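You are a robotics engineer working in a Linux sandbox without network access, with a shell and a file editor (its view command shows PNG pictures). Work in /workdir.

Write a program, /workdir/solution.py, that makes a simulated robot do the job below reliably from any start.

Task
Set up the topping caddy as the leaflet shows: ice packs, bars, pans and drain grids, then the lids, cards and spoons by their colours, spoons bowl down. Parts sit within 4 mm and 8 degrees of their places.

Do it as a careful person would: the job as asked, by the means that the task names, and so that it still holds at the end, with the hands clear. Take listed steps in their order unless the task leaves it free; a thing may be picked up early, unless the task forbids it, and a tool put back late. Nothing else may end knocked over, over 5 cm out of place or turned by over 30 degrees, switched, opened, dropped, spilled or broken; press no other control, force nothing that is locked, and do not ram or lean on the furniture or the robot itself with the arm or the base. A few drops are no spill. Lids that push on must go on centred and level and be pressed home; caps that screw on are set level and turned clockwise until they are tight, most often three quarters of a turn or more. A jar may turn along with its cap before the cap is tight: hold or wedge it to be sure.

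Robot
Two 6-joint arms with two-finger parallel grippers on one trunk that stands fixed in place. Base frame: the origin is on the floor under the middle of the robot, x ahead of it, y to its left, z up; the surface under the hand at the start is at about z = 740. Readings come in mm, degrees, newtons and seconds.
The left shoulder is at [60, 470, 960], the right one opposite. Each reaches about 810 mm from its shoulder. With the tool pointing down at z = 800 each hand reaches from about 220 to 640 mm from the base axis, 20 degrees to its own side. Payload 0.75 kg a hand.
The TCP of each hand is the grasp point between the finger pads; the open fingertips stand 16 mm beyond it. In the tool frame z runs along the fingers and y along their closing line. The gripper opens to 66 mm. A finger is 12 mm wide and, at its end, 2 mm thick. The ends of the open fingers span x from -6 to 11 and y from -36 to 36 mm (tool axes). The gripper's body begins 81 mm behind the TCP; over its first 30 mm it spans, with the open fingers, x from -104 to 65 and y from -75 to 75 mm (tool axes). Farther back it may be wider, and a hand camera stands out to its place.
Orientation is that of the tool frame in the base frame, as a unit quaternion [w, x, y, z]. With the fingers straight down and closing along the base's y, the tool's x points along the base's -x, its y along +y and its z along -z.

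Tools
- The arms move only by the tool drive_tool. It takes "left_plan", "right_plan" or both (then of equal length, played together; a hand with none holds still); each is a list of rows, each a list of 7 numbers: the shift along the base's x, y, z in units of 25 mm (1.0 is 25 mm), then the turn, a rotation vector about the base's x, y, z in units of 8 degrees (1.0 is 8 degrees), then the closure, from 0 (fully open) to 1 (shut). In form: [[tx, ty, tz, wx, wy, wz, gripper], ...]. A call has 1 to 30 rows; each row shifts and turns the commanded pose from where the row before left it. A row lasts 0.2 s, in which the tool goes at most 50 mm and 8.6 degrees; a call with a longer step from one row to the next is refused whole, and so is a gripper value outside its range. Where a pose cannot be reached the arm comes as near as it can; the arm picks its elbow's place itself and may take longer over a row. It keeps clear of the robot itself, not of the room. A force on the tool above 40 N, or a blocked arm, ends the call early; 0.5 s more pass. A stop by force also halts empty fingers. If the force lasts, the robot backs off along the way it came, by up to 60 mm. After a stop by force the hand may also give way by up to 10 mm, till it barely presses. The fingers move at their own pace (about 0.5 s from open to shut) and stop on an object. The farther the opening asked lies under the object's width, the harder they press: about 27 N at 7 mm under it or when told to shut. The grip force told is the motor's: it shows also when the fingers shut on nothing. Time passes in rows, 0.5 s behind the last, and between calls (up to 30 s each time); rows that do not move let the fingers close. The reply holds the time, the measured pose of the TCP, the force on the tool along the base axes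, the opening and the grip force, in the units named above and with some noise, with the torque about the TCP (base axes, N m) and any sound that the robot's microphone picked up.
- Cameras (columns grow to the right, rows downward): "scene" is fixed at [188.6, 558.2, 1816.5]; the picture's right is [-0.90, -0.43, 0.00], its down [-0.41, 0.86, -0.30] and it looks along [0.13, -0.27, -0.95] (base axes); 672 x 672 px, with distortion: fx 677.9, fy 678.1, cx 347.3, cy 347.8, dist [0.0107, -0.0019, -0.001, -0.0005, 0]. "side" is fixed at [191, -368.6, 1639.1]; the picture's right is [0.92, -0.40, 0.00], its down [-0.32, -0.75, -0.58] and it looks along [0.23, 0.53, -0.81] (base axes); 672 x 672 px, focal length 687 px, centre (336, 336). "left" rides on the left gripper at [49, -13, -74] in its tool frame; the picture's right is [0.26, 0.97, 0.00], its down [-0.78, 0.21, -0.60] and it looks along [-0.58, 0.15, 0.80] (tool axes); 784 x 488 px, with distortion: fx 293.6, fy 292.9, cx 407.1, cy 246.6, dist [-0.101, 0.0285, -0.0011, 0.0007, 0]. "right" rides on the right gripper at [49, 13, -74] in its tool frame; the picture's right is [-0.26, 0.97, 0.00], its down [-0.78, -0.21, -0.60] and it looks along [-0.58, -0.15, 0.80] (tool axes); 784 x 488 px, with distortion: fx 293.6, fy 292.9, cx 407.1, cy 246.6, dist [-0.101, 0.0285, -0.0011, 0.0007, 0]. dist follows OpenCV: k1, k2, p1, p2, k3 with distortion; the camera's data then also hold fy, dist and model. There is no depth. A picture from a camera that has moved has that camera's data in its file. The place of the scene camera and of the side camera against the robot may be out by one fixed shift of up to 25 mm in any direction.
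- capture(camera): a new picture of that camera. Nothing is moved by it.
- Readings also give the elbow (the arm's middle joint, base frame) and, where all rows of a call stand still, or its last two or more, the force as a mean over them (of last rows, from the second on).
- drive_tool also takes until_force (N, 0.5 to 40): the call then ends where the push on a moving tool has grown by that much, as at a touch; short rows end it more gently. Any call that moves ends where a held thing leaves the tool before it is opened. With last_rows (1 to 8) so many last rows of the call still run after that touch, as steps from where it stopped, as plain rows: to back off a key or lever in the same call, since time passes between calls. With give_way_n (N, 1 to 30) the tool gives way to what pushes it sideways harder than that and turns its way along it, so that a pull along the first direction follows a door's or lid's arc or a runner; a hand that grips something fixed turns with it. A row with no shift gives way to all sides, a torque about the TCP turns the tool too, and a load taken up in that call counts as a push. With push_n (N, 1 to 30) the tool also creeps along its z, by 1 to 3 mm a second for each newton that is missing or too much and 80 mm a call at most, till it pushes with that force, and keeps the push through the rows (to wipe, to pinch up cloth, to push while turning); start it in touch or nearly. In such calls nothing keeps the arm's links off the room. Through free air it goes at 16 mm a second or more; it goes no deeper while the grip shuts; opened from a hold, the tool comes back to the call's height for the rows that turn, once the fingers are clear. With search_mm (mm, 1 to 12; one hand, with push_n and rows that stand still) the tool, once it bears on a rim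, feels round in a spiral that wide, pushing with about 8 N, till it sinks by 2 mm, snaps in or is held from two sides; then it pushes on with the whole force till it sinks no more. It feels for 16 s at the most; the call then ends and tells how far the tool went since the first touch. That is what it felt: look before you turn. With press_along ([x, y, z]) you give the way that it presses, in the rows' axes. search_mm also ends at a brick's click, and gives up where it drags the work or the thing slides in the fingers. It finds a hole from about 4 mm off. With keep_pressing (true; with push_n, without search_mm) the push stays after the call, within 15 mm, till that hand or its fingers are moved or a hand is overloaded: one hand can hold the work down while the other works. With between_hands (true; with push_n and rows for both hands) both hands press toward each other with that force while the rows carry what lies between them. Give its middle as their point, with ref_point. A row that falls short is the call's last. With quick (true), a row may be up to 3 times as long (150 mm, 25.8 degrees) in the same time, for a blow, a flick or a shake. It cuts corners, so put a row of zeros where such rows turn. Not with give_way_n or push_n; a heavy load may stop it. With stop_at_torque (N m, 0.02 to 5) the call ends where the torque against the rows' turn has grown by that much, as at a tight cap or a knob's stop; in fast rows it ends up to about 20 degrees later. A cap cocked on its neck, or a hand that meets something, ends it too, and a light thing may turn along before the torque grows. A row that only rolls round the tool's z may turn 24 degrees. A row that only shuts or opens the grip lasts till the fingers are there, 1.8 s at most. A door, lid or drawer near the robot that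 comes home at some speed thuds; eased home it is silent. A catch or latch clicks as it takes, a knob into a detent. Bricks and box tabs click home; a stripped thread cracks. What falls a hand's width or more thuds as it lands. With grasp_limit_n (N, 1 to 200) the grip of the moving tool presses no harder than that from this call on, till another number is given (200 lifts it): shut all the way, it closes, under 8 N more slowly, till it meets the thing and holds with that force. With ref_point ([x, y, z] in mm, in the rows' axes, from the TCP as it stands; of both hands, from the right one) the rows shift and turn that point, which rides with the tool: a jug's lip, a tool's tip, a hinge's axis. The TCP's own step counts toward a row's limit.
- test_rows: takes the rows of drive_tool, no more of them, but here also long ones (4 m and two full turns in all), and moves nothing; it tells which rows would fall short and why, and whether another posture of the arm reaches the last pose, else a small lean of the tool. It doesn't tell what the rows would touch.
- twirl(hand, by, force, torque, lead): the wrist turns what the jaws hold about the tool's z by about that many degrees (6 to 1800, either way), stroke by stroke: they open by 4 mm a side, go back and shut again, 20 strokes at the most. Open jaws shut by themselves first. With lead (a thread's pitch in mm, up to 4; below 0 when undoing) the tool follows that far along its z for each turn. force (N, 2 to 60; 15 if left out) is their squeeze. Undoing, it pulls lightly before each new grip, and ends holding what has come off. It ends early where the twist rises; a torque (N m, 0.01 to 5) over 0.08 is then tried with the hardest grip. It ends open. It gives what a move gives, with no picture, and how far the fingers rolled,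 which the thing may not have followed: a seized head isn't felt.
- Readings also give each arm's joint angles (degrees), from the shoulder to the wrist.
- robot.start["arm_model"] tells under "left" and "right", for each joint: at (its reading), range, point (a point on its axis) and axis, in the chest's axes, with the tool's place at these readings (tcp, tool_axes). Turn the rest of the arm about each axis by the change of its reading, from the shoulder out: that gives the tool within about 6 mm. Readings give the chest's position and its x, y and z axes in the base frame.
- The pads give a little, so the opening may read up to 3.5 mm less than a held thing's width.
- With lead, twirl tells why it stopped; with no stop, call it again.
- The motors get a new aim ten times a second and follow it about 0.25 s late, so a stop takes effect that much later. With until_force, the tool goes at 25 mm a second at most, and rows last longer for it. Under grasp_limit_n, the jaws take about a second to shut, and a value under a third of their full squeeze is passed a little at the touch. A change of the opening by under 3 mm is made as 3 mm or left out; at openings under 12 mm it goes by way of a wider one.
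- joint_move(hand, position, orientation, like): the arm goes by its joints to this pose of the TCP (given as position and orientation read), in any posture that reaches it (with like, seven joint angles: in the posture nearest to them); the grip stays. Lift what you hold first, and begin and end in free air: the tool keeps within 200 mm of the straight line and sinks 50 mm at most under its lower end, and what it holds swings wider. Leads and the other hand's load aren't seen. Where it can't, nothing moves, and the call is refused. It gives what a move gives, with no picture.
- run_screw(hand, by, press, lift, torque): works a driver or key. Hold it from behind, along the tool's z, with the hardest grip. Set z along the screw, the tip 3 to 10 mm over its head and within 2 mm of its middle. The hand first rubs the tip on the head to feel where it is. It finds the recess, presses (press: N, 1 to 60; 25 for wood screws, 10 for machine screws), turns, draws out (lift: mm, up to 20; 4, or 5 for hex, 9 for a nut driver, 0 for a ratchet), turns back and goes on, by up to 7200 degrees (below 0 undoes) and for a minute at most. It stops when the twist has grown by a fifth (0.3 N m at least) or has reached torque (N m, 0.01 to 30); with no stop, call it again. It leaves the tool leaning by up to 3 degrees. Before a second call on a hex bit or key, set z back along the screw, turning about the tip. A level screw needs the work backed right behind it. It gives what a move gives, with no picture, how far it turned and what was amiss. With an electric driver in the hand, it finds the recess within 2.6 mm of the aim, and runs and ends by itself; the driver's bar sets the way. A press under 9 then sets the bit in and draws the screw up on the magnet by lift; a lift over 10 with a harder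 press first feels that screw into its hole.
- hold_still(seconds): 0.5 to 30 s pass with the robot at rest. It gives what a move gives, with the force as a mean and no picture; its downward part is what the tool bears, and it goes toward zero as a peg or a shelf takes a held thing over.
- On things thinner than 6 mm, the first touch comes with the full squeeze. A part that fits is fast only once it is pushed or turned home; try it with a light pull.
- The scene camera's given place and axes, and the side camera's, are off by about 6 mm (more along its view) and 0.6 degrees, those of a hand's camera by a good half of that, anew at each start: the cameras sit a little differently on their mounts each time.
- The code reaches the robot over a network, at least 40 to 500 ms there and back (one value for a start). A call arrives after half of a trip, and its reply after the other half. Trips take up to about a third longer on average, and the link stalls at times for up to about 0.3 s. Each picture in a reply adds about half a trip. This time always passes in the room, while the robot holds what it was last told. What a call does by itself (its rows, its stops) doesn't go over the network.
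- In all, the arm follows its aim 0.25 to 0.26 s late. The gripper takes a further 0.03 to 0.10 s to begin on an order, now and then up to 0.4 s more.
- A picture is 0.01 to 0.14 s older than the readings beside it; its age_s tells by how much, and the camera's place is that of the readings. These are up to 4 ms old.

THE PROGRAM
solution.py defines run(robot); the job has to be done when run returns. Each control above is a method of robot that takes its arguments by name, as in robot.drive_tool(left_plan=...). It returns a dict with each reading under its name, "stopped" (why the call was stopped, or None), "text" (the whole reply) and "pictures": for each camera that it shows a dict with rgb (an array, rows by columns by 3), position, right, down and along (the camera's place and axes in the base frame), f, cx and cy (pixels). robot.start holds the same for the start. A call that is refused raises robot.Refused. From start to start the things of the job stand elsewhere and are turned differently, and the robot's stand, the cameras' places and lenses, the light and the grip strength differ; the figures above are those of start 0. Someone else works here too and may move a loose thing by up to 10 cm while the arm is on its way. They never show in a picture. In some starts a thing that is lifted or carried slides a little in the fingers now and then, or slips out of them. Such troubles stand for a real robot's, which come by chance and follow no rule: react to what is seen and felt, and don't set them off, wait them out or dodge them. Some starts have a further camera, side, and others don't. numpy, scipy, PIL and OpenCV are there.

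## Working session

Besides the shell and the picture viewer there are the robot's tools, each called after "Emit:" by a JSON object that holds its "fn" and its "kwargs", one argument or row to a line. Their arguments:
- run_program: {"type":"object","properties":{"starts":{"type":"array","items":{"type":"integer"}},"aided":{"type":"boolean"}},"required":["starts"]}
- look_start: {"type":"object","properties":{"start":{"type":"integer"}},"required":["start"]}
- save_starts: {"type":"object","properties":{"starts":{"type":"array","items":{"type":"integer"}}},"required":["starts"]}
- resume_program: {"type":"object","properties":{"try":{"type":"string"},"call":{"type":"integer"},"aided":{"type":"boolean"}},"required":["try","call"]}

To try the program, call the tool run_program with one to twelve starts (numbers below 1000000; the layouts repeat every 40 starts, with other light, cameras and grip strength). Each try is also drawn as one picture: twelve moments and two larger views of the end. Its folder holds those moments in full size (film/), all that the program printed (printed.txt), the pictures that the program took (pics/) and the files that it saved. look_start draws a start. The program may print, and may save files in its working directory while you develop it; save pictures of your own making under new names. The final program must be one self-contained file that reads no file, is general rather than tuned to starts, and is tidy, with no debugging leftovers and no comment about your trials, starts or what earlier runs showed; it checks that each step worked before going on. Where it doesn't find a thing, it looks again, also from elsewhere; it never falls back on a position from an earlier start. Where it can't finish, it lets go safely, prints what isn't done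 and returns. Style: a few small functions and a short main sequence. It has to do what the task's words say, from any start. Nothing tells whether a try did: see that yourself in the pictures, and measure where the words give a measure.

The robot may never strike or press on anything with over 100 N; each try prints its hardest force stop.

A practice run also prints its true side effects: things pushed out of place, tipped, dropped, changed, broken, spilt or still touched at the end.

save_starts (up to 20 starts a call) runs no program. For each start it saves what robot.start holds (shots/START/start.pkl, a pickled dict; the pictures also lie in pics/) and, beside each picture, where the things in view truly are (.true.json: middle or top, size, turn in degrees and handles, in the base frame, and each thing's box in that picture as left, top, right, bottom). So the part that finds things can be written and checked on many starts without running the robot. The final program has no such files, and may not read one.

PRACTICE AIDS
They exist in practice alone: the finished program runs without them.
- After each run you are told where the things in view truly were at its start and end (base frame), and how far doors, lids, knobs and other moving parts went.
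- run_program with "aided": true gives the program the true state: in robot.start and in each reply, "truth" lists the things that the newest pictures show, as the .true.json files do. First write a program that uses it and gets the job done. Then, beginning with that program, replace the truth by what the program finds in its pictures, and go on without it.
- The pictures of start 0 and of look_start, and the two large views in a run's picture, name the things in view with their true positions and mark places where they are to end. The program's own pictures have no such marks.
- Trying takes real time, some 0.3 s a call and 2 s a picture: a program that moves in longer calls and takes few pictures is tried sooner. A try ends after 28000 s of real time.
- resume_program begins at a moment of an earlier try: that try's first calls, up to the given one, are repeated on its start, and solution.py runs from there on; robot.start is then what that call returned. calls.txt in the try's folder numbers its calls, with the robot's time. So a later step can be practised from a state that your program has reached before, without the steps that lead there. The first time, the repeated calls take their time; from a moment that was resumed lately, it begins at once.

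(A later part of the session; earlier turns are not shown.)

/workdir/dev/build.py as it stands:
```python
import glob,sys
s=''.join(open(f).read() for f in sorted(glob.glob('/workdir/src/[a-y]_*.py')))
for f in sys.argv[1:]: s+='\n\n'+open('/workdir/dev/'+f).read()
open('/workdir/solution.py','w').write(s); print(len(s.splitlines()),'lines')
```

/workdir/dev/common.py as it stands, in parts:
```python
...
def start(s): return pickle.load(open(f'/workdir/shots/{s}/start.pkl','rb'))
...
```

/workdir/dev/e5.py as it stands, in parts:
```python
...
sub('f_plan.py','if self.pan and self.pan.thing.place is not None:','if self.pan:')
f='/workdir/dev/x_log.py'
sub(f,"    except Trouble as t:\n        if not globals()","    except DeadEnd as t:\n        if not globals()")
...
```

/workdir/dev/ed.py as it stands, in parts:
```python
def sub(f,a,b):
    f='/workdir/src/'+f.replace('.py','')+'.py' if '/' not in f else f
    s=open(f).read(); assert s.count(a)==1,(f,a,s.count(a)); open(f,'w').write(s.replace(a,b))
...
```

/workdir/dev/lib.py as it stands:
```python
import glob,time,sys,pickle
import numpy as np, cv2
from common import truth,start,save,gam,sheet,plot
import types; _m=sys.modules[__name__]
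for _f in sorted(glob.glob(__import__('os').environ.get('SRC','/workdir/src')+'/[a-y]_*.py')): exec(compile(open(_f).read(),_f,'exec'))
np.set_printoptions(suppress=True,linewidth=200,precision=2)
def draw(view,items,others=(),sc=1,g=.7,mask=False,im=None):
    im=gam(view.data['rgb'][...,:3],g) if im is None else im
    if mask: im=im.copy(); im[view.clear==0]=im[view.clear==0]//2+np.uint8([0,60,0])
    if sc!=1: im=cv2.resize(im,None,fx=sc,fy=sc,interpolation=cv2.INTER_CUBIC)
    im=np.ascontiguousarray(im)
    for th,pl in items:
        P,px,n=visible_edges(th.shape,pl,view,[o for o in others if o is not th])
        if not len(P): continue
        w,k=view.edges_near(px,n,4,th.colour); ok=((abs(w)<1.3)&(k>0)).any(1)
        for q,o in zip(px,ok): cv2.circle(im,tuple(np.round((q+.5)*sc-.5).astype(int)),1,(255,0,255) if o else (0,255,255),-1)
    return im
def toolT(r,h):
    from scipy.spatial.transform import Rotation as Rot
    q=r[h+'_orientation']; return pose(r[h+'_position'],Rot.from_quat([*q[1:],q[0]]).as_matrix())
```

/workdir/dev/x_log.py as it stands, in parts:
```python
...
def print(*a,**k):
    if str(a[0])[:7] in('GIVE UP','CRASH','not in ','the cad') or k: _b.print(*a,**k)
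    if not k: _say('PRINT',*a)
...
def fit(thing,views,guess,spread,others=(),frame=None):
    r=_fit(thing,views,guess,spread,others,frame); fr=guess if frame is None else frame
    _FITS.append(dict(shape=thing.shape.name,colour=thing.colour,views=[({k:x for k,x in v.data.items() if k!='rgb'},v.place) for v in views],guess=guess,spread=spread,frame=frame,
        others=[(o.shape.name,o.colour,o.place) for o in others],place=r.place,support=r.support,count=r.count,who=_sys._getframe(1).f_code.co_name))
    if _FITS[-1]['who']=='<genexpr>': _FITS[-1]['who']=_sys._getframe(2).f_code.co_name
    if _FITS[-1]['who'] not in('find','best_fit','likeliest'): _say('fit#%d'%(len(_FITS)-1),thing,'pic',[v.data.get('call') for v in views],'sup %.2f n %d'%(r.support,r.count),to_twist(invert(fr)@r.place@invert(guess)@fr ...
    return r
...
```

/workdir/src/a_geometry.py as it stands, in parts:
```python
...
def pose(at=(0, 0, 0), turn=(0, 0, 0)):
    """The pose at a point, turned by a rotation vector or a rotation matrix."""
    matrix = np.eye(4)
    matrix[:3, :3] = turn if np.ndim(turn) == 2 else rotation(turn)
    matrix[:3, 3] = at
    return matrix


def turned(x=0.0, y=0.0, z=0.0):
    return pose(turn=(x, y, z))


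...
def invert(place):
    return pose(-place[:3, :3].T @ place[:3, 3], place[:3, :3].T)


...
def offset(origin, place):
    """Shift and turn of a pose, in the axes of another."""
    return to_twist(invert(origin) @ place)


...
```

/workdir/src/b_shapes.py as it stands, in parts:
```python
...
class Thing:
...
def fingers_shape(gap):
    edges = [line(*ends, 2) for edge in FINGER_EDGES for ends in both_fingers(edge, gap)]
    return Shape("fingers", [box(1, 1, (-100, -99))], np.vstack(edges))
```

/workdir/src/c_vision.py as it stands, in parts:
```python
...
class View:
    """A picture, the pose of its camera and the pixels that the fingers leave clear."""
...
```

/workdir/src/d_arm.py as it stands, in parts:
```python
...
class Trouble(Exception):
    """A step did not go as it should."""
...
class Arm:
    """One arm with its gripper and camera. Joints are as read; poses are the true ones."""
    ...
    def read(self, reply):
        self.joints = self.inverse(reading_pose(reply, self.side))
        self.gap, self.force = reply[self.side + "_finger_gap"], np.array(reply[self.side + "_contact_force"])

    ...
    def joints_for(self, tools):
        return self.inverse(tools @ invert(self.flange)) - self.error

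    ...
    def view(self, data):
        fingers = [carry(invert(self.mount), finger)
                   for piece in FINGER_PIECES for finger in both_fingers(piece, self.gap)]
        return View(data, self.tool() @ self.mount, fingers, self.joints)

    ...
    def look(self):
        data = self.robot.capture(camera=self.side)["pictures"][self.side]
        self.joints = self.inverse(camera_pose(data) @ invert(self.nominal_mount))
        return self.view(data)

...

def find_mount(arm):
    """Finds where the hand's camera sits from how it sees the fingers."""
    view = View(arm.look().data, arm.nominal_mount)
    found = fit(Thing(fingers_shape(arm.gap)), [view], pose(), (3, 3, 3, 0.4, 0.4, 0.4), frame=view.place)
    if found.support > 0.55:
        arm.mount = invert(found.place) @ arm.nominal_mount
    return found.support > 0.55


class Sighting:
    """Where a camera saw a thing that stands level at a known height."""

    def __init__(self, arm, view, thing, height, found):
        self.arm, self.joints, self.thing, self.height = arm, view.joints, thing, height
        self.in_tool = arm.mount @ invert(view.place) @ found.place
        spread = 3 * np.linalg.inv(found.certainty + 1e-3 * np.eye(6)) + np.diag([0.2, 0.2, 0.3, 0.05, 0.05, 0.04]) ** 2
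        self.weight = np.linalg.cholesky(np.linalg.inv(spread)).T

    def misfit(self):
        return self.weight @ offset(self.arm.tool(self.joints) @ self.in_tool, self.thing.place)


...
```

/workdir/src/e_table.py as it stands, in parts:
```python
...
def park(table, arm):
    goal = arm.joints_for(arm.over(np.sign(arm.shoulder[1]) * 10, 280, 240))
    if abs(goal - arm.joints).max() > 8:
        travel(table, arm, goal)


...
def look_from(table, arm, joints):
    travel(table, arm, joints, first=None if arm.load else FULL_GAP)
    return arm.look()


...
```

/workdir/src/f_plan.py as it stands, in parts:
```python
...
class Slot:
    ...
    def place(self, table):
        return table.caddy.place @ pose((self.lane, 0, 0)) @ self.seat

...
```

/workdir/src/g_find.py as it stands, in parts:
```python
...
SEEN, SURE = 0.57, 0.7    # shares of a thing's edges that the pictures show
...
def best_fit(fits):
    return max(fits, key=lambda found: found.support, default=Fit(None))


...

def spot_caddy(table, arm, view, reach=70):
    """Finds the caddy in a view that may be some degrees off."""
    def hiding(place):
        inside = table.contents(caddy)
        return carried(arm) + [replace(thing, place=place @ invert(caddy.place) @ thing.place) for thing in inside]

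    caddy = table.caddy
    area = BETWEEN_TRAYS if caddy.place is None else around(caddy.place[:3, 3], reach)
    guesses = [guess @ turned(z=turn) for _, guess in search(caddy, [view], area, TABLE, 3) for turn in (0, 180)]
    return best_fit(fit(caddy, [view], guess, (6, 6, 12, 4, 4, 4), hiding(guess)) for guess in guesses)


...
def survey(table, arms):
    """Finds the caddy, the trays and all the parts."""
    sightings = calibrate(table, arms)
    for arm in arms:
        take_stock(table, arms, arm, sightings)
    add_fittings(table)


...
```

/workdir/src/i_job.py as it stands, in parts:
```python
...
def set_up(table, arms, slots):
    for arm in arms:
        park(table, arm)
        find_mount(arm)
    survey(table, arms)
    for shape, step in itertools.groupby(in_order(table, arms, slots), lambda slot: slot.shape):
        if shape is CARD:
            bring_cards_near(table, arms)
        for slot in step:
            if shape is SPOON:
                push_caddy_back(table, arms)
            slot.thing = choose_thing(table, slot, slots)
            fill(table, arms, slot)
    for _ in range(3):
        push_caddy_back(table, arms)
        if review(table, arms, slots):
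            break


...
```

```bash
cd /workdir; cat > dev/mt.py <<'E'
import sys,glob,json,pickle,os,time,numpy as np
from PIL import Image
exec(''.join(open(f).read() for f in sorted(glob.glob('/workdir/src/*.py'))))
np.set_printoptions(suppress=True,linewidth=200,precision=1)
def load(f):
    x=json.load(open(f[:-3]+'json')); x['rgb']=np.array(Image.open(f).convert('RGB')); return x
class R: start=pickle.load(open(sorted(glob.glob('/workdir/shots/*/start.pkl'))[0],'rb'))
arms={s:Arm(R,s) for s in ('left','right')}
for r in sys.argv[1:]:
    run,side=r.split(':')
    f=sorted(f for f in glob.glob(f'/workdir/runs/{run}/pics/00?_{side}.png') if '000_' not in f)[0]
    arm=arms[side]; view=View(load(f),arm.nominal_mount); th=Thing(fingers_shape(65.9)); t=time.time()
    fits=[fit(th,[view],pose(g),(3,3,3,.4,.4,.4),frame=pose(g)@view.place) for g in [np.zeros(3),*(5*np.array(list(itertools.product((-1,1),repeat=3))))]]
    print(r,'%.1fs'%(time.time()-t),[round(f.support,2) for f in fits])
    b=best_fit(fits)
    for k in range(2):
        b=fit(th,[view],b.place,(1.5,1.5,1.5,.4,.4,.4),frame=b.place@view.place)
        print('   ',round(b.support,2),offset(view.place,invert(b.place)@view.place))
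    print('   first',offset(view.place,invert(fits[0].place)@view.place))
E
timeout 200 python dev/mt.py 038_start2075:right 038_start2075:left 028_start140:right 034_start1112:right 026_start59:right 022_start6:right 022_start6:left 030_start221:right 038_start2043:right 038_start2050:right
```

```text
038_start2075:right 0.4s [np.float64(0.7), np.float64(0.27), np.float64(0.79), np.float64(0.38), np.float64(0.24), np.float64(0.52), np.float64(0.91), np.float64(0.39), np.float64(0.9)]
    0.91 [ 4.1  4.3 -6.2 -0.2  0.2  0.2]
    0.91 [ 4.1  4.4 -6.3 -0.3  0.2  0.2]
   first [ 3.9  2.8 -5.5 -0.1  0.3  0. ]
038_start2075:left 0.4s [np.float64(0.86), np.float64(0.24), np.float64(0.87), np.float64(0.28), np.float64(0.39), np.float64(0.87), np.float64(0.87), np.float64(0.46), np.float64(0.11)]
    0.86 [ 3.   2.9 -6.8  0.1  0.2 -0.2]
    0.86 [ 3.   2.9 -6.7  0.1  0.2 -0.2]
   first [ 3.   2.3 -6.4  0.1  0.2 -0.2]
028_start140:right 0.3s [np.float64(0.22), np.float64(0.5), np.float64(0.87), np.float64(0.86), np.float64(0.86), np.float64(0.18), np.float64(0.1), np.float64(0.18), np.float64(0.26)]
    0.86 [-4.4 -3.4 -8.5  0.   0.1 -0.1]
    0.86 [-4.5 -3.5 -8.5  0.   0.1 -0.1]
   first [-1.  -0.9 -1.1  0.1 -0.  -0.1]
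034_start1112:right 0.4s [np.float64(0.92), np.float64(0.9), np.float64(0.39), np.float64(0.9), np.float64(0.9), np.float64(0.18), np.float64(0.15), np.float64(0.23), np.float64(0.87)]
    0.92 [-4.4 -2.2 -8.2  0.1 -0.1 -0.3]
    0.92 [-4.5 -2.2 -8.2  0.1 -0.  -0.3]
   first [-4.4 -2.3 -8.1  0.  -0.1 -0.3]
026_start59:right 0.3s [np.float64(0.59), np.float64(0.26), np.float64(0.92), np.float64(0.19), np.float64(0.92), np.float64(0.48), np.float64(0.92), np.float64(0.58), np.float64(0.91)]
    0.93 [ 2.8  3.5 -0.2 -0.3 -0.3  0.1]
    0.92 [ 2.8  3.6 -0.2 -0.3 -0.3  0.1]
   first [ 1.7  0.8  1.3 -0.3  0.3 -0.3]
022_start6:right 0.3s [np.float64(0.93), np.float64(0.27), np.float64(0.3), np.float64(0.93), np.float64(0.45), np.float64(0.33), np.float64(0.54), np.float64(0.93), np.float64(0.75)]
    0.92 [-3.6  0.4  4.5 -0.2 -0.3  0. ]
    0.93 [-3.6  0.5  4.4 -0.2 -0.3  0. ]
   first [-3.7  0.7  4.3 -0.2 -0.2  0. ]
022_start6:left 0.3s [np.float64(0.81), np.float64(0.31), np.float64(0.87), np.float64(0.25), np.float64(0.85), np.float64(0.31), np.float64(0.88), np.float64(0.5), np.float64(0.88)]
    0.88 [ 1.2  2.5 -8.2 -0.3 -0.3  0.1]
    0.89 [ 1.3  2.5 -8.2 -0.3 -0.3  0.1]
   first [ 1.2  1.3 -7.6 -0.2 -0.2  0.1]
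030_start221:right 0.4s [np.float64(0.69), np.float64(0.82), np.float64(0.36), np.float64(0.78), np.float64(0.5), np.float64(0.77), np.float64(0.33), np.float64(0.74), np.float64(0.24)]
    0.78 [ 1.6 -2.1  7.9 -0.3  0.4 -0. ]
    0.77 [ 1.6 -2.   7.9 -0.3  0.4 -0. ]
   first [ 2.1  0.3  6.5 -0.1  0.   0.1]
038_start2043:right 0.3s [np.float64(0.77), np.float64(0.81), np.float64(0.78), np.float64(0.31), np.float64(0.23), np.float64(0.78), np.float64(0.74), np.float64(0.22), np.float64(0.45)]
    0.78 [ 3.4 -2.1 -2.3  0.   0.1 -0. ]
    0.78 [ 3.4 -1.9 -2.4  0.   0.1 -0. ]
   first [ 3.4 -1.7 -2.5 -0.   0.1 -0. ]
038_start2050:right 0.3s [np.float64(0.85), np.float64(0.85), np.float64(0.84), np.float64(0.36), np.float64(0.31), np.float64(0.85), np.float64(0.76), np.float64(0.83), np.float64(0.56)]
    0.84 [ 2.5  2.2  4.2  0.1 -0.   0.1]
    0.83 [2.4 2.4 4.1 0.  0.  0.1]
   first [2.4 2.5 4.  0.  0.  0.1]
```

```bash
cd /workdir; cp -r src dev/src_038; cat > /tmp/e.py <<'E'
import sys; sys.path.insert(0,'/workdir/dev')
from ed import *
s=open('/workdir/src/d_arm.py').read()
a=s.index('def find_mount'); b=s.index('class Sighting')
open('/workdir/src/d_arm.py','w').write(s[:a]+s[b:])
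sub('g_find','def spot_caddy(table','''def fit_fingers(arm, data):
    """Where a hand's picture shows its own fingers, against where they should be."""
    def fit_about(guess, reach):
        return fit(fingers, [view], guess, (reach, reach, reach, 0.4, 0.4, 0.4), frame=guess @ view.place)

    view, fingers = View(data, arm.nominal_mount), Thing(fingers_shape(arm.gap))
    rough = best_fit(fit_about(pose(shift), 3) for shift in itertools.product((-5, 0, 5), repeat=3))
    return fit_about(rough.place, 1.5)


def find_mount(table, arm):
    """Finds where the hand's camera sits; in doubt, with the fingers before another background."""
    park(table, arm)
    tool, found = arm.tool(), fit_fingers(arm, arm.look().data)
    for spin in (50, -50):
        if found.support < SURE:
            found = best_fit([found, fit_fingers(arm, look_from(table, arm, arm.joints_for(tool @ turned(z=spin))).data)])
    if found.support < 0.5:
        raise Trouble(f"the {arm.side} camera does not show the fingers")
    arm.mount = invert(found.place) @ arm.nominal_mount


def spot_caddy(table''')
sub('g_find','''    """Finds the caddy, the trays and all the parts."""
''','''    """Finds the caddy, the trays and all the parts."""
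    for arm in arms:
        find_mount(table, arm)
''')
sub('i_job','''    for arm in arms:
        park(table, arm)
        find_mount(arm)
    survey(table, arms)
''','''    survey(table, arms)
''')
E
python /tmp/e.py; grep -n "find_mount" dev/*.py src/*.py
cat > dev/mt2.py <<'E'
import sys,glob,json,pickle,os,time,numpy as np
from PIL import Image
exec(''.join(open(f).read() for f in sorted(glob.glob('/workdir/src/*.py'))))
np.set_printoptions(suppress=True,linewidth=200,precision=1)
def load(f):
    x=json.load(open(f[:-3]+'json')); x['rgb']=np.array(Image.open(f).convert('RGB')); return x
class R: start=pickle.load(open(sorted(glob.glob('/workdir/shots/*/start.pkl'))[0],'rb'))
side=sys.argv[1]; arm=Arm(R,side); arm.gap=65.9; out=[]; seen=set(); t=time.time()
for run in sorted(glob.glob('/workdir/runs/0*'))[::-1]:
    S=run.split('start')[-1]
    fs=sorted(f for f in glob.glob(f'{run}/pics/00?_{side}.png') if '000_' not in f)
    if S in seen or not fs or time.time()-t>75: continue
    seen.add(S); d=load(fs[0]); a=fit_fingers(arm,d)
    o=fit(Thing(fingers_shape(65.9)),[View(d,arm.nominal_mount)],pose(),(3,3,3,.4,.4,.4),frame=arm.nominal_mount)
    m=arm.nominal_mount; ta,to=offset(m,invert(a.place)@m),offset(m,invert(o.place)@m)
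    out.append([int(S),a.support,o.support,*ta,*(ta-to)])
out=np.array(out); print(side,len(out),'support sorted',np.sort(out[:,1])[:8].round(2).tolist())
print('mean',out[:,3:9].mean(0),'sd',out[:,3:9].std(0),'max',abs(out[:,3:9]).max(0)); print('new-old mean',out[:,9:].mean(0),'sd',out[:,9:].std(0))
for r in out[np.argsort(-np.linalg.norm(out[:,9:12],axis=1))[:8]]: print(int(r[0]),'%.2f %.2f'%tuple(r[1:3]),r[3:9],r[9:12])
E
(timeout 120 python dev/mt2.py left > /tmp/l.txt &) ; timeout 120 python dev/mt2.py right; sleep 2; cat /tmp/l.txt
```

```text
dev/e4.py:159:        find_mount(arm)
dev/rp.py:24:for arm in arms: park(table,arm); find_mount(arm)
dev/t6.py:4:lib.survey=lambda *a:0; lib.find_mount=lambda a:0; lib.NCYC=6
dev/x_data2.py:21:            park(table, arm); out['mount_'+arm.side]=find_mount(arm)
dev/x_sp2.py:27:        park(table, arm); find_mount(arm)
dev/x_sp2b.py:4:        park(table, arm); find_mount(arm)
dev/x_spoon.py:3:    for arm in arms: park(table,arm); find_mount(arm)
dev/x_surv.py:3:        park(table, arm); find_mount(arm)
src/g_find.py:38:def find_mount(table, arm):
src/g_find.py:205:        find_mount(table, arm)
right 53 support sorted [0.78, 0.8, 0.83, 0.83, 0.84, 0.84, 0.84, 0.85]
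mean [-0.5  0.2 -0.9 -0.1  0.1  0. ] sd [2.1 1.9 4.6 0.2 0.2 0.2] max [4.5 4.4 8.3 0.5 0.6 0.5]
new-old mean [-0.  0. -0. -0.  0.  0.] sd [0.1 0.5 0.3 0.1 0.1 0.1]
2075 0.91 0.68 [ 4.1  4.4 -6.2 -0.3  0.2  0.2] [ 0.8  1.1 -0.5]
227 0.93 0.87 [-0.8 -2.9  4.3  0.2 -0.2  0.1] [-0.  -1.   0.6]
1118 0.89 0.88 [ 2.7 -0.2 -7.7 -0.2  0.3  0.2] [-0.1  0.9 -0.5]
1113 0.89 0.89 [-2.1  1.  -4.5 -0.4  0.5  0.2] [-0.1  0.9 -0.5]
1090 0.87 0.87 [ 1.7 -0.5  7.4 -0.2  0.4  0. ] [-0.  -0.8  0.5]
2016 0.88 0.85 [ 2.  -2.2  6.7 -0.4  0.2 -0.4] [-0.1 -0.8  0.4]
1057 0.80 0.74 [-2.   0.1  8.3 -0.3  0.2  0.3] [-0.2 -0.7  0.5]
2004 0.85 0.85 [-2.1  4.4 -4.6  0.2  0.   0. ] [-0.   0.7 -0.4]
left 56 support sorted [0.81, 0.83, 0.83, 0.83, 0.85, 0.85, 0.86, 0.86]
mean [ 0.2  0.3 -0.5 -0.1 -0.   0.1] sd [2.  1.8 4.1 0.2 0.2 0.2] max [4.6 4.8 8.5 0.6 0.6 0.6]
new-old mean [ 0.  0. -0. -0. -0.  0.] sd [0.1 0.4 0.2 0.  0.  0. ]
2016 0.89 0.89 [ 0.2  4.  -3.8 -0.4 -0.2  0.1] [ 0.   0.9 -0.5]
2027 0.87 0.87 [-1.2 -0.3  5.1 -0.   0.3  0.1] [-0.1 -0.8  0.5]
1058 0.93 0.92 [-0.6  2.7 -3.7  0.  -0.2 -0.2] [ 0.   0.7 -0.4]
1047 0.86 0.86 [-0.6  4.7  1.6 -0.4 -0.  -0. ] [ 0.   0.6 -0.4]
1042 0.92 0.92 [-0.9  1.  -7.9  0.2 -0.1  0.1] [ 0.1  0.6 -0.3]
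1081 0.91 0.89 [ 0.   0.3 -4.8 -0.6  0.1  0. ] [-0.   0.6 -0.3]
1054 0.86 0.85 [ 1.4  4.7  2.2 -0.2 -0.1  0.4] [ 0.   0.5 -0.3]
1021 0.89 0.88 [ 2.6  1.4  8.5  0.2 -0.1  0.3] [ 0.  -0.5  0.3]
```

```bash
cd /workdir; sed -i 's/^for arm in arms: park(table,arm); find_mount(arm)$//' dev/rp.py; python dev/build.py; cd dev; grep -n "find_mount\|fingers" sim.py | head; (timeout 280 python sim.py 1 | tail -5 | cut -c1-200); cd ..; python -m pyflakes solution.py 2>/dev/null | head; grep -c "while " solution.py; grep -n "while " solution.py | cut -c1-140; head -30 solution.py
```

```text
2362 lines
1 40 41 37 37 20 20 21 20 20 39 18 18 19 [0. 0. 0.] 19 19 19 35 36 36 calls 516 59s {} {}
4
259:    place: np.ndarray = None    # None while it is held or lost
261:    lost_at: np.ndarray = None  # its pose, while it is not seen there any more
929:        """Steps on, and again while only friction holds it back; gives how far short it stays."""
1716:    """Places a thing by some views, with more views while in doubt. What is not seen is lost."""
"""Sets up the topping caddy: ice packs, bars, pans, drain grids, lids, cards and spoons.

Lengths are in mm and angles in degrees. A pose is a 4 x 4 matrix, in the base frame unless
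its name says otherwise. Everything is found by fitting its shape to hand-camera pictures.
"""
import functools
import itertools
from dataclasses import dataclass, field, replace

import cv2
import numpy as np
from scipy.spatial.distance import cdist

TABLE = 740.0
TRAY_FLOOR = TABLE + 4
UP = np.array([0.0, 0.0, 1.0])


# ---------------------------------------------------------------- poses

def rotation(vector):
    return cv2.Rodrigues(np.radians(np.asarray(vector, float)))[0]


def pose(at=(0, 0, 0), turn=(0, 0, 0)):
    """The pose at a point, turned by a rotation vector or a rotation matrix."""
    matrix = np.eye(4)
    matrix[:3, :3] = turn if np.ndim(turn) == 2 else rotation(turn)
    matrix[:3, 3] = at
    return matrix
```

Emit:
{"fn": "run_program", "kwargs": {
  "starts": [2081,2086,2091,2093,2097,2102,2108,2110,2114,2119]
}}

```text
start 2081: the program ran to its end; ended at 1977 s after 954 calls; force stops 0; side effects: none; picture: runs/039_start2081/film.png
truly, at the start (base frame, mm): topping caddy middle [461.0, 166.0, 775.0], turned 180.0 degrees; ice pack middle [520.0, -74.0, 754.0], turned -93.0 degrees; pan bar middle [369.0, -254.0, 756.0], turned -90.0 degrees; ice pack middle [520.0, -152.0, 754.0], turned -87.0 degrees; pan bar middle [369.0, -290.0, 756.0], turned -90.0 degrees; topping pan middle [358.0, 559.0, 769.0], turned -90.0 degrees; drain grid middle [365.0, -72.0, 758.0], turned -90.0 degrees; yellow pan lid middle [499.0, 465.0, 758.0], turned -90.0 degrees; cheese card middle [589.0, 377.0, 764.0], turned -90.0 degrees; yellow topping spoon middle [537.0, -250.0, 753.0], turned 90.0 degrees; topping pan middle [358.0, 465.0, 769.0], turned -90.0 degrees; drain grid middle [365.0, -138.0, 758.0], turned -90.0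 degrees; green pan lid middle [499.0, 371.0, 758.0], turned -90.0 degrees; chives card middle [589.0, 553.0, 764.0], turned -90.0 degrees; green topping spoon middle [537.0, -288.0, 753.0], turned 90.0 degrees; topping pan middle [358.0, 371.0, 769.0], turned -90.0 degrees
truly, at the end (base frame, mm): topping caddy middle [461.0, 165.0, 775.0], turned 180.0 degrees; ice pack middle [510.0, 156.0, 762.0], turned 180.0 degrees; pan bar middle [499.0, 158.0, 804.0], turned 180.0 degrees; ice pack middle [412.0, 157.0, 762.0], turned -1.0 degrees; pan bar middle [423.0, 158.0, 804.0], turned 180.0 degrees; topping pan middle [385.0, 157.0, 799.0], turned 179.0 degrees; drain grid middle [538.0, 156.0, 792.0], turned 1.0 degrees; yellow pan lid middle [537.0, 156.0, 831.0], turned -178.0 degrees; cheese card middle [537.0, 254.0, 772.0], turned 0.0 degrees; yellow topping spoon middle [539.0, 82.0, 814.0], turned 180.0 degrees; topping pan middle [460.0, 157.0, 799.0], turned -1.0 degrees; drain grid middle [463.0, 157.0, 792.0], turned -1.0 degrees; green pan lid middle [461.0, 158.0, 831.0], turned 179.0 degrees; chives card middle [461.0, 255.0, 772.0], turned 179.0 degrees; green topping spoon middle [462.0, 82.0, 814.0], turned 180.0 degrees; topping pan middle [536.0, 157.0, 799.0], turned 1.0 degrees
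the blue ice pack is not where it was
the drain grid does not sit right
the green lid has slid in the fingers
the red lid does not sit right
the yellow spoon does not sit right
the yellow spoon does not sit right
the yellow spoon does not sit right
the yellow spoon does not sit right
the green spoon does not sit right
the green spoon does not sit right
the red spoon does not sit right
the caddy is set up

start 2086: the program ran to its end; ended at 1776 s after 822 calls; force stops 0; side effects: none; picture: runs/039_start2086/film.png
truly, at the start (base frame, mm): topping caddy middle [468.0, 129.0, 775.0], turned 83.0 degrees; ice pack middle [580.0, -107.0, 754.0], turned -93.0 degrees; pan bar middle [429.0, -286.0, 756.0], turned -90.0 degrees; ice pack middle [580.0, -185.0, 754.0], turned -87.0 degrees; pan bar middle [429.0, -322.0, 756.0], turned -90.0 degrees; topping pan middle [408.0, 509.0, 769.0], turned -90.0 degrees; drain grid middle [425.0, -104.0, 758.0], turned -90.0 degrees; yellow pan lid middle [549.0, 415.0, 758.0], turned -90.0 degrees; cheese card middle [639.0, 327.0, 764.0], turned -90.0 degrees; yellow topping spoon middle [597.0, -283.0, 753.0], turned 90.0 degrees; topping pan middle [408.0, 415.0, 769.0], turned -90.0 degrees; drain grid middle [425.0, -170.0, 758.0], turned -90.0 degrees; green pan lid middle [549.0, 321.0, 758.0], turned -90.0 degrees; chives card middle [639.0, 503.0, 764.0], turned -90.0 degrees; green topping spoon middle [596.0, -321.0, 753.0], turned 90.0 degrees; topping pan middle [408.0, 321.0, 769.0], turned -90.0 degrees
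truly, at the end (base frame, mm): topping caddy middle [468.0, 129.0, 775.0], turned 83.0 degrees; ice pack middle [457.0, 79.0, 762.0], turned 82.0 degrees; pan bar middle [457.0, 92.0, 804.0], turned -97.0 degrees; ice pack middle [467.0, 178.0, 762.0], turned 82.0 degrees; pan bar middle [466.0, 167.0, 804.0], turned -97.0 degrees; topping pan middle [469.0, 204.0, 799.0], turned 82.0 degrees; drain grid middle [451.0, 58.0, 792.0], turned -97.0 degrees; yellow pan lid middle [452.0, 56.0, 831.0], turned -97.0 degrees; cheese card middle [547.0, 43.0, 772.0], turned -97.0 degrees; yellow topping spoon middle [376.0, 63.0, 814.0], turned 83.0 degrees; topping pan middle [461.0, 131.0, 799.0], turned 83.0 degrees; drain grid middle [461.0, 129.0, 792.0], turned -97.0 degrees; green pan lid middle [461.0, 131.0, 831.0], turned -97.0 degrees; chives card middle [556.0, 119.0, 772.0], turned 83.0 degrees; green topping spoon middle [385.0, 140.0, 814.0], turned 83.0 degrees; topping pan middle [452.0, 56.0, 799.0], turned -97.0 degrees
the red lid does not sit right
the green card did not go in
the caddy is set up

start 2091: the program ran to its end; ended at 2035 s after 949 calls; force stops 0; side effects: none; picture: runs/039_start2091/film.png
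truly, at the start (base frame, mm): topping caddy middle [465.0, 162.0, 775.0], turned -101.0 degrees; ice pack middle [527.0, -64.0, 754.0], turned -94.0 degrees; pan bar middle [373.0, -240.0, 756.0], turned -91.0 degrees; ice pack middle [525.0, -142.0, 754.0], turned -88.0 degrees; pan bar middle [372.0, -276.0, 756.0], turned -91.0 degrees; topping pan middle [358.0, 559.0, 769.0], turned -90.0 degrees; drain grid middle [372.0, -58.0, 758.0], turned -91.0 degrees; yellow pan lid middle [499.0, 465.0, 758.0], turned -90.0 degrees; cheese card middle [589.0, 377.0, 764.0], turned -90.0 degrees; yellow topping spoon middle [541.0, -240.0, 753.0], turned 89.0 degrees; topping pan middle [358.0, 465.0, 769.0], turned -90.0 degrees; drain grid middle [371.0, -124.0, 758.0], turned -91.0 degrees; green pan lid middle [499.0, 371.0, 758.0], turned -90.0 degrees; chives card middle [589.0, 553.0, 764.0], turned -90.0 degrees; green topping spoon middle [540.0, -278.0, 753.0], turned 89.0 degrees; topping pan middle [358.0, 371.0, 769.0], turned -90.0 degrees
truly, at the end (base frame, mm): topping caddy middle [465.0, 162.0, 775.0], turned -101.0 degrees; ice pack middle [483.0, 210.0, 762.0], turned -101.0 degrees; pan bar middle [480.0, 198.0, 804.0], turned -101.0 degrees; ice pack middle [462.0, 111.0, 762.0], turned 79.0 degrees; pan bar middle [465.0, 123.0, 804.0], turned -101.0 degrees; topping pan middle [458.0, 85.0, 799.0], turned 78.0 degrees; drain grid middle [487.0, 233.0, 792.0], turned -101.0 degrees; yellow pan lid middle [486.0, 234.0, 831.0], turned -101.0 degrees; cheese card middle [392.0, 253.0, 772.0], turned -101.0 degrees; yellow topping spoon middle [562.0, 221.0, 814.0], turned -100.0 degrees; topping pan middle [473.0, 161.0, 799.0], turned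 79.0 degrees; drain grid middle [471.0, 161.0, 792.0], turned -101.0 degrees; green pan lid middle [473.0, 160.0, 831.0], turned -101.0 degrees; chives card middle [377.0, 180.0, 772.0], turned 79.0 degrees; green topping spoon middle [546.0, 144.0, 814.0], turned -101.0 degrees; topping pan middle [487.0, 233.0, 799.0], turned 79.0 degrees
the pan does not sit right
the pan does not sit right
the pan does not sit right
the red spoon does not sit right
the yellow spoon does not sit right
the green spoon does not sit right
the red spoon does not sit right
the red spoon does not sit right
the caddy is set up

start 2093: the program ran to its end; ended at 2183 s after 881 calls; force stops 0; side effects: none; picture: runs/039_start2093/film.png
truly, at the start (base frame, mm): topping caddy middle [517.0, 116.0, 775.0], turned -81.0 degrees; ice pack middle [564.0, -100.0, 754.0], turned -92.0 degrees; pan bar middle [415.0, -281.0, 756.0], turned -89.0 degrees; ice pack middle [564.0, -178.0, 754.0], turned -86.0 degrees; pan bar middle [443.0, -326.0, 757.0], turned 110.0 degrees; topping pan middle [405.0, 510.0, 769.0], turned -89.0 degrees; drain grid middle [409.0, -99.0, 758.0], turned -89.0 degrees; yellow pan lid middle [548.0, 418.0, 758.0], turned -89.0 degrees; cheese card middle [639.0, 332.0, 764.0], turned -89.0 degrees; yellow topping spoon middle [583.0, -275.0, 753.0], turned 91.0 degrees; topping pan middle [407.0, 416.0, 769.0], turned -89.0 degrees; drain grid middle [409.0, -165.0, 758.0], turned -89.0 degrees; green pan lid middle [549.0, 324.0, 758.0], turned -89.0 degrees; chives card middle [636.0, 508.0, 764.0], turned -89.0 degrees; green topping spoon middle [583.0, -313.0, 753.0], turned 91.0 degrees; topping pan middle [408.0, 322.0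, 769.0], turned -89.0 degrees
truly, at the end (base frame, mm): topping caddy middle [485.0, 132.0, 775.0], turned -77.0 degrees; ice pack middle [482.0, 183.0, 762.0], turned 103.0 degrees; pan bar middle [484.0, 171.0, 804.0], turned 103.0 degrees; ice pack middle [505.0, 84.0, 762.0], turned 102.0 degrees; pan bar middle [500.0, 96.0, 804.0], turned 103.0 degrees; topping pan middle [508.0, 58.0, 799.0], turned 103.0 degrees; drain grid middle [476.0, 207.0, 792.0], turned -77.0 degrees; yellow pan lid middle [476.0, 207.0, 831.0], turned -78.0 degrees; cheese card middle [381.0, 186.0, 772.0], turned -77.0 degrees; yellow topping spoon middle [549.0, 222.0, 815.0], turned -78.0 degrees; topping pan middle [492.0, 133.0, 799.0], turned 102.0 degrees; drain grid middle [494.0, 135.0, 792.0], turned 102.0 degrees; green pan lid middle [492.0, 132.0, 831.0], turned -78.0 degrees; chives card middle [398.0, 113.0, 772.0], turned 103.0 degrees; green topping spoon middle [565.0, 148.0, 815.0], turned -78.0 degrees; topping pan middle [476.0, 207.0, 799.0], turned -78.0 degrees
the pan slipped out of the left hand
the pan does not sit right
the pan does not sit right
the red spoon does not sit right
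the caddy is set up

start 2097: the program ran to its end; ended at 1911 s after 802 calls; force stops 0; side effects: none; picture: runs/039_start2097/film.png
truly, at the start (base frame, mm): topping caddy middle [499.0, 71.0, 775.0], turned -84.0 degrees; ice pack middle [564.0, -124.0, 754.0], turned -90.0 degrees; pan bar middle [423.0, -311.0, 756.0], turned -87.0 degrees; ice pack middle [568.0, -202.0, 754.0], turned -84.0 degrees; pan bar middle [371.0, -382.0, 756.0], turned 52.0 degrees; topping pan middle [408.0, 459.0, 769.0], turned -90.0 degrees; drain grid middle [409.0, -129.0, 758.0], turned -87.0 degrees; yellow pan lid middle [549.0, 365.0, 758.0], turned -90.0 degrees; cheese card middle [639.0, 277.0, 764.0], turned -90.0 degrees; yellow topping spoon middle [590.0, -299.0, 753.0], turned 93.0 degrees; topping pan middle [408.0, 365.0, 769.0], turned -90.0 degrees; drain grid middle [412.0, -195.0, 758.0], turned -87.0 degrees; green pan lid middle [549.0, 271.0, 758.0], turned -90.0 degrees; chives card middle [639.0, 453.0, 764.0], turned -90.0 degrees; green topping spoon middle [592.0, -337.0, 753.0], turned 93.0 degrees; topping pan middle [408.0, 271.0, 769.0], turned -90.0 degrees
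truly, at the end (base frame, mm): topping caddy middle [479.0, 83.0, 775.0], turned -76.0 degrees; ice pack middle [474.0, 135.0, 762.0], turned 104.0 degrees; pan bar middle [478.0, 122.0, 804.0], turned 104.0 degrees; ice pack middle [500.0, 36.0, 762.0], turned 104.0 degrees; pan bar middle [496.0, 48.0, 804.0], turned -76.0 degrees; topping pan middle [505.0, 11.0, 799.0], turned 104.0 degrees; drain grid middle [467.0, 157.0, 792.0], turned -75.0 degrees; yellow pan lid middle [468.0, 156.0, 831.0], turned -76.0 degrees; cheese card middle [374.0, 135.0, 772.0], turned -76.0 degrees; yellow topping spoon middle [541.0, 176.0, 815.0], turned -77.0 degrees; topping pan middle [486.0, 84.0, 799.0], turned 104.0 degrees; drain grid middle [487.0, 83.0, 792.0], turned 103.0 degrees; green pan lid middle [488.0, 84.0, 831.0], turned -76.0 degrees; chives card middle [393.0, 62.0, 772.0], turned 104.0 degrees; green topping spoon middle [560.0, 102.0, 814.0], turned -76.0 degrees; topping pan middle [468.0, 157.0, 799.0], turned -76.0 degrees
the pan does not sit right
the red spoon does not sit right
the caddy is set up

start 2102: the program ran to its end; ended at 1850 s after 863 calls; force stops 0; side effects: none; picture: runs/039_start2102/film.png
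truly, at the start (base frame, mm): topping caddy middle [427.0, 158.0, 775.0], turned -90.0 degrees; ice pack middle [563.0, -49.0, 754.0], turned 89.0 degrees; pan bar middle [364.0, -225.0, 756.0], turned -91.0 degrees; ice pack middle [516.0, -126.0, 754.0], turned -88.0 degrees; pan bar middle [363.0, -261.0, 756.0], turned -91.0 degrees; topping pan middle [352.0, 559.0, 769.0], turned -91.0 degrees; drain grid middle [362.0, -43.0, 758.0], turned -91.0 degrees; yellow pan lid middle [491.0, 462.0, 758.0], turned -91.0 degrees; cheese card middle [579.0, 372.0, 764.0], turned -91.0 degrees; yellow topping spoon middle [532.0, -224.0, 753.0], turned 89.0 degrees; topping pan middle [350.0, 465.0, 769.0], turned -91.0 degrees; drain grid middle [361.0, -109.0, 758.0], turned -91.0 degrees; green pan lid middle [489.0, 368.0, 758.0], turned -91.0 degrees; chives card middle [583.0, 547.0, 764.0], turned -91.0 degrees; green topping spoon middle [531.0, -262.0, 753.0], turned 89.0 degrees; topping pan middle [348.0, 371.0, 769.0], turned -91.0 degrees
truly, at the end (base frame, mm): topping caddy middle [427.0, 158.0, 775.0], turned -90.0 degrees; ice pack middle [436.0, 208.0, 762.0], turned 90.0 degrees; pan bar middle [433.0, 196.0, 804.0], turned 90.0 degrees; ice pack middle [434.0, 109.0, 762.0], turned 91.0 degrees; pan bar middle [434.0, 120.0, 804.0], turned 90.0 degrees; topping pan middle [436.0, 82.0, 799.0], turned 90.0 degrees; drain grid middle [436.0, 234.0, 792.0], turned -89.0 degrees; yellow pan lid middle [435.0, 234.0, 831.0], turned -89.0 degrees; cheese card middle [338.0, 233.0, 772.0], turned -90.0 degrees; yellow topping spoon middle [511.0, 233.0, 814.0], turned -90.0 degrees; topping pan middle [435.0, 159.0, 799.0], turned 91.0 degrees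; drain grid middle [437.0, 158.0, 792.0], turned -89.0 degrees; green pan lid middle [435.0, 159.0, 831.0], turned -89.0 degrees; chives card middle [338.0, 157.0, 772.0], turned 90.0 degrees; green topping spoon middle [509.0, 155.0, 815.0], turned -89.0 degrees; topping pan middle [435.0, 234.0, 799.0], turned -89.0 degrees
the blue ice pack is not where it was
the bar slipped out of the left hand
the drain grid does not sit right
the red lid does not sit right
the red spoon does not sit right
the caddy is set up

start 2108: the program ran to its end; ended at 2995 s after 1238 calls; force stops 0; side effects: none; picture: runs/039_start2108/film.png
truly, at the start (base frame, mm): topping caddy middle [503.0, 60.0, 775.0], turned -89.0 degrees; ice pack middle [565.0, -142.0, 754.0], turned -95.0 degrees; pan bar middle [410.0, -318.0, 756.0], turned -92.0 degrees; ice pack middle [563.0, -220.0, 754.0], turned -89.0 degrees; pan bar middle [409.0, -354.0, 756.0], turned -92.0 degrees; topping pan middle [408.0, 459.0, 769.0], turned -90.0 degrees; drain grid middle [410.0, -136.0, 758.0], turned -92.0 degrees; yellow pan lid middle [549.0, 365.0, 758.0], turned -90.0 degrees; cheese card middle [639.0, 277.0, 764.0], turned -90.0 degrees; yellow topping spoon middle [578.0, -319.0, 753.0], turned 88.0 degrees; topping pan middle [408.0, 365.0, 769.0], turned -90.0 degrees; drain grid middle [408.0, -202.0, 758.0], turned -92.0 degrees; green pan lid middle [549.0, 271.0, 758.0], turned -90.0 degrees; chives card middle [639.0, 453.0, 764.0], turned -90.0 degrees; green topping spoon middle [576.0, -357.0, 753.0], turned 88.0 degrees; topping pan middle [408.0, 271.0, 769.0], turned -90.0 degrees
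truly, at the end (base frame, mm): topping caddy middle [498.0, 61.0, 775.0], turned -87.0 degrees; ice pack middle [502.0, 112.0, 762.0], turned -87.0 degrees; pan bar middle [504.0, 99.0, 804.0], turned 93.0 degrees; ice pack middle [509.0, 9.0, 762.0], turned 93.0 degrees; pan bar middle [507.0, 23.0, 804.0], turned 93.0 degrees; topping pan middle [510.0, -15.0, 799.0], turned 93.0 degrees; drain grid middle [501.0, 137.0, 792.0], turned 93.0 degrees; yellow pan lid middle [500.0, 137.0, 831.0], turned -87.0 degrees; cheese card middle [404.0, 131.0, 772.0], turned -87.0 degrees; yellow topping spoon middle [576.0, 140.0, 814.0], turned -87.0 degrees; topping pan middle [505.0, 61.0, 799.0], turned -87.0 degrees; drain grid middle [507.0, 60.0, 792.0], turned 92.0 degrees; green pan lid middle [506.0, 61.0, 831.0], turned -87.0 degrees; chives card middle [409.0, 55.0, 772.0], turned -87.0 degrees; green topping spoon middle [581.0, 64.0, 814.0], turned -86.0 degrees; topping pan middle [500.0, 137.0, 799.0], turned -87.0 degrees
the bar does not sit right
the bar did not go in
the bar has slid in the fingers
the bar did not go in
the bar does not sit right
the fingers met something at the red card
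the green spoon does not sit right
the green spoon does not sit right
the green spoon does not sit right
the green spoon does not sit right
the red spoon does not sit right
the yellow spoon does not sit right
the caddy is set up

start 2110: the program ran to its end; ended at 1540 s after 726 calls; force stops 0; side effects: none; picture: runs/039_start2110/film.png
truly, at the start (base frame, mm): topping caddy middle [452.0, 229.0, 775.0], turned -90.0 degrees; ice pack middle [511.0, 0.0, 754.0], turned -91.0 degrees; pan bar middle [368.0, -186.0, 756.0], turned -88.0 degrees; ice pack middle [514.0, -78.0, 754.0], turned -85.0 degrees; pan bar middle [369.0, -222.0, 756.0], turned -88.0 degrees; topping pan middle [358.0, 609.0, 769.0], turned -90.0 degrees; drain grid middle [356.0, -4.0, 758.0], turned -88.0 degrees; yellow pan lid middle [499.0, 515.0, 758.0], turned -90.0 degrees; cheese card middle [589.0, 427.0, 764.0], turned -90.0 degrees; yellow topping spoon middle [535.0, -175.0, 753.0], turned 92.0 degrees; topping pan middle [358.0, 515.0, 769.0], turned -90.0 degrees; drain grid middle [358.0, -70.0, 758.0], turned -88.0 degrees; green pan lid middle [499.0, 421.0, 758.0], turned -90.0 degrees; chives card middle [589.0, 603.0, 764.0], turned -90.0 degrees; green topping spoon middle [536.0, -213.0, 753.0], turned 92.0 degrees; topping pan middle [358.0, 421.0, 769.0], turned -90.0 degrees
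truly, at the end (base frame, mm): topping caddy middle [452.0, 229.0, 775.0], turned -90.0 degrees; ice pack middle [459.0, 281.0, 762.0], turned 91.0 degrees; pan bar middle [460.0, 267.0, 804.0], turned 90.0 degrees; ice pack middle [459.0, 179.0, 762.0], turned -90.0 degrees; pan bar middle [459.0, 191.0, 804.0], turned 90.0 degrees; topping pan middle [461.0, 153.0, 799.0], turned 90.0 degrees; drain grid middle [458.0, 305.0, 792.0], turned -91.0 degrees; yellow pan lid middle [459.0, 305.0, 831.0], turned -90.0 degrees; cheese card middle [363.0, 304.0, 772.0], turned -89.0 degrees; yellow topping spoon middle [535.0, 304.0, 814.0], turned -90.0 degrees; topping pan middle [459.0, 229.0, 799.0], turned 90.0 degrees; drain grid middle [459.0, 229.0, 792.0], turned -90.0 degrees; green pan lid middle [459.0, 230.0, 831.0], turned -90.0 degrees; chives card middle [363.0, 228.0, 772.0], turned 90.0 degrees; green topping spoon middle [535.0, 229.0, 814.0], turned -90.0 degrees; topping pan middle [458.0, 306.0, 799.0], turned -91.0 degrees
the caddy is set up

start 2114: the program ran to its end; ended at 2954 s after 1169 calls; force stops 0; side effects: none; picture: runs/039_start2114/film.png
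truly, at the start (base frame, mm): topping caddy middle [463.0, 159.0, 775.0], turned -97.0 degrees; ice pack middle [567.0, -40.0, 754.0], turned -93.0 degrees; pan bar middle [417.0, -220.0, 756.0], turned -90.0 degrees; ice pack middle [567.0, -118.0, 754.0], turned -87.0 degrees; pan bar middle [391.0, -268.0, 758.0], turned 73.0 degrees; topping pan middle [408.0, 559.0, 769.0], turned -90.0 degrees; drain grid middle [412.0, -38.0, 758.0], turned -90.0 degrees; yellow pan lid middle [549.0, 465.0, 758.0], turned -90.0 degrees; cheese card middle [639.0, 377.0, 764.0], turned -90.0 degrees; yellow topping spoon middle [584.0, -217.0, 753.0], turned 90.0 degrees; topping pan middle [408.0, 465.0, 769.0], turned -90.0 degrees; drain grid middle [412.0, -104.0, 758.0], turned -90.0 degrees; green pan lid middle [549.0, 371.0, 758.0], turned -90.0 degrees; chives card middle [639.0, 553.0, 764.0], turned -90.0 degrees; green topping spoon middle [584.0, -255.0, 753.0], turned 90.0 degrees; topping pan middle [408.0, 371.0, 769.0], turned -90.0 degrees
truly, at the end (base frame, mm): topping caddy middle [463.0, 160.0, 775.0], turned -97.0 degrees; ice pack middle [476.0, 207.0, 762.0], turned 84.0 degrees; pan bar middle [474.0, 197.0, 804.0], turned -97.0 degrees; ice pack middle [464.0, 108.0, 762.0], turned 84.0 degrees; pan bar middle [465.0, 121.0, 804.0], turned 83.0 degrees; topping pan middle [461.0, 83.0, 799.0], turned 83.0 degrees; drain grid middle [480.0, 233.0, 792.0], turned -96.0 degrees; yellow pan lid middle [480.0, 233.0, 831.0], turned -96.0 degrees; cheese card middle [383.0, 245.0, 772.0], turned -97.0 degrees; yellow topping spoon middle [554.0, 224.0, 814.0], turned -97.0 degrees; topping pan middle [470.0, 159.0, 799.0], turned 83.0 degrees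; drain grid middle [472.0, 158.0, 792.0], turned -96.0 degrees; green pan lid middle [471.0, 158.0, 831.0], turned -97.0 degrees; chives card middle [374.0, 171.0, 772.0], turned -97.0 degrees; green topping spoon middle [545.0, 148.0, 814.0], turned -96.0 degrees; topping pan middle [479.0, 234.0, 799.0], turned -96.0 degrees
the bar does not sit right
the bar did not go in
the pan does not sit right
the pan slipped out of the left hand
the drain grid is not where it was
the green lid slipped out of the left hand
the red spoon does not sit right
the red spoon does not sit right
the red spoon does not sit right
the red spoon does not sit right
the yellow spoon does not sit right
the green spoon does not sit right
the green spoon does not sit right
the red spoon does not sit right
the red spoon does not sit right
the yellow spoon does not sit right
the green spoon does not sit right
the caddy is set up

start 2119: the program ran to its end; ended at 2099 s after 976 calls; force stops 0; side effects: none; picture: runs/039_start2119/film.png
truly, at the start (base frame, mm): topping caddy middle [447.0, 154.0, 775.0], turned -85.0 degrees; ice pack middle [529.0, -62.0, 754.0], turned -97.0 degrees; pan bar middle [367.0, -231.0, 756.0], turned -94.0 degrees; ice pack middle [524.0, -140.0, 754.0], turned -91.0 degrees; pan bar middle [365.0, -267.0, 756.0], turned -94.0 degrees; topping pan middle [358.0, 559.0, 769.0], turned -90.0 degrees; drain grid middle [375.0, -49.0, 758.0], turned -94.0 degrees; yellow pan lid middle [499.0, 465.0, 758.0], turned -90.0 degrees; cheese card middle [589.0, 377.0, 764.0], turned -90.0 degrees; yellow topping spoon middle [535.0, -239.0, 753.0], turned 86.0 degrees; topping pan middle [358.0, 465.0, 769.0], turned -90.0 degrees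; drain grid middle [370.0, -115.0, 758.0], turned -94.0 degrees; green pan lid middle [499.0, 371.0, 758.0], turned -90.0 degrees; chives card middle [589.0, 553.0, 764.0], turned -90.0 degrees; green topping spoon middle [532.0, -277.0, 753.0], turned 86.0 degrees; topping pan middle [358.0, 371.0, 769.0], turned -90.0 degrees
truly, at the end (base frame, mm): topping caddy middle [447.0, 154.0, 775.0], turned -85.0 degrees; ice pack middle [450.0, 204.0, 762.0], turned -86.0 degrees; pan bar middle [452.0, 192.0, 804.0], turned 95.0 degrees; ice pack middle [457.0, 104.0, 762.0], turned 95.0 degrees; pan bar middle [459.0, 117.0, 804.0], turned -85.0 degrees; topping pan middle [462.0, 80.0, 799.0], turned 94.0 degrees; drain grid middle [448.0, 228.0, 792.0], turned -87.0 degrees; yellow pan lid middle [448.0, 230.0, 831.0], turned -86.0 degrees; cheese card middle [352.0, 221.0, 772.0], turned -85.0 degrees; yellow topping spoon middle [525.0, 236.0, 814.0], turned -85.0 degrees; topping pan middle [454.0, 154.0, 799.0], turned 94.0 degrees; drain grid middle [455.0, 155.0, 792.0], turned -87.0 degrees; green pan lid middle [455.0, 154.0, 831.0], turned -86.0 degrees; chives card middle [359.0, 147.0, 772.0], turned 95.0 degrees; green topping spoon middle [531.0, 159.0, 814.0], turned -85.0 degrees; topping pan middle [448.0, 229.0, 799.0], turned -86.0 degrees
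the drain grid does not sit right
the red card did not go in
the green spoon does not sit right
the red spoon does not sit right
the yellow spoon does not sit right
the fingers met something at the yellow spoon
the red spoon does not sit right
the red spoon does not sit right
the green spoon does not sit right
the red spoon does not sit right
the caddy is set up
```

```bash
cd /workdir; cp solution.py dev/solution_039.py; cp -r src dev/src_039; cat dev/end.py; ls runs/039_start2081 runs/039_start2081/film
```

```text
"""end.py RUN : last truth seen in aided runs against the seats"""
import sys,glob,pickle,numpy as np
def R(y): y=np.radians(y); return np.array([[np.cos(y),-np.sin(y)],[np.sin(y),np.cos(y)]])
SEATS={'ice':([(-50,0),(50,0)],762),'bar':([(-38,0),(38,0)],804),'topping pan':([(-76,0),(0,0),(76,0)],799),'grid':([(-76,0),(0,0),(76,0)],792),
 'yellow pan lid':([(-76,0)],831.5),'green pan lid':([(0,0)],831.5),'cheese':([(-76,-96.1)],772),'chives':([(0,-96.1)],772),'yellow topping':([(-76,74.1)],814.5),'green topping':([(0,74.1)],814.5)}
def judge(things):
    c=[t for t in things if 'caddy' in t[0]][0]; out=[]
    for n,p,yaw,*rest in things:
        for k,(xy,z) in SEATS.items():
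            if k in n:
                l=R(c[2]).T@(np.array(p[:2])-c[1][:2])+(0,-7); d=min(np.linalg.norm(np.r_[l-s,p[2]-z]) for s in xy); a=(yaw-c[2]+90)%180-90
                out.append((d,abs(a),n,rest))
    w=max(out); v=max(out,key=lambda o:o[1])
    return 'n %d  worst %.1f mm (%s)  turn %.0f (%s)'%(len(out),w[0],w[2],v[1],v[2])+'  over3: '+str([(o[2],round(o[0],1),o[3]) for o in out if o[0]>3])
if __name__=='__main__':
  for d in sorted(glob.glob(f'/workdir/runs/{sys.argv[1]}*')):
    F,TR=pickle.load(open(d+'/fits.pkl','rb')); last={}
    tr=max((TR[k] for k in sorted(TR)[-6:][::-1] if TR[k]),key=len)
    print(d[-9:],judge([(t['name'],t['centre'],t['yaw'],t['tilt']) for t in tr]))
runs/039_start2081:
calls.txt
film
film.png
pics
printed.txt
solution.py

runs/039_start2081/film:
00_0s.png
01_52s.png
02_99s.png
03_180s.png
04_292s.png
05_481s.png
06_673s.png
07_924s.png
08_1143s.png
09_1410s.png
10_1651s.png
11_1977s.png
```

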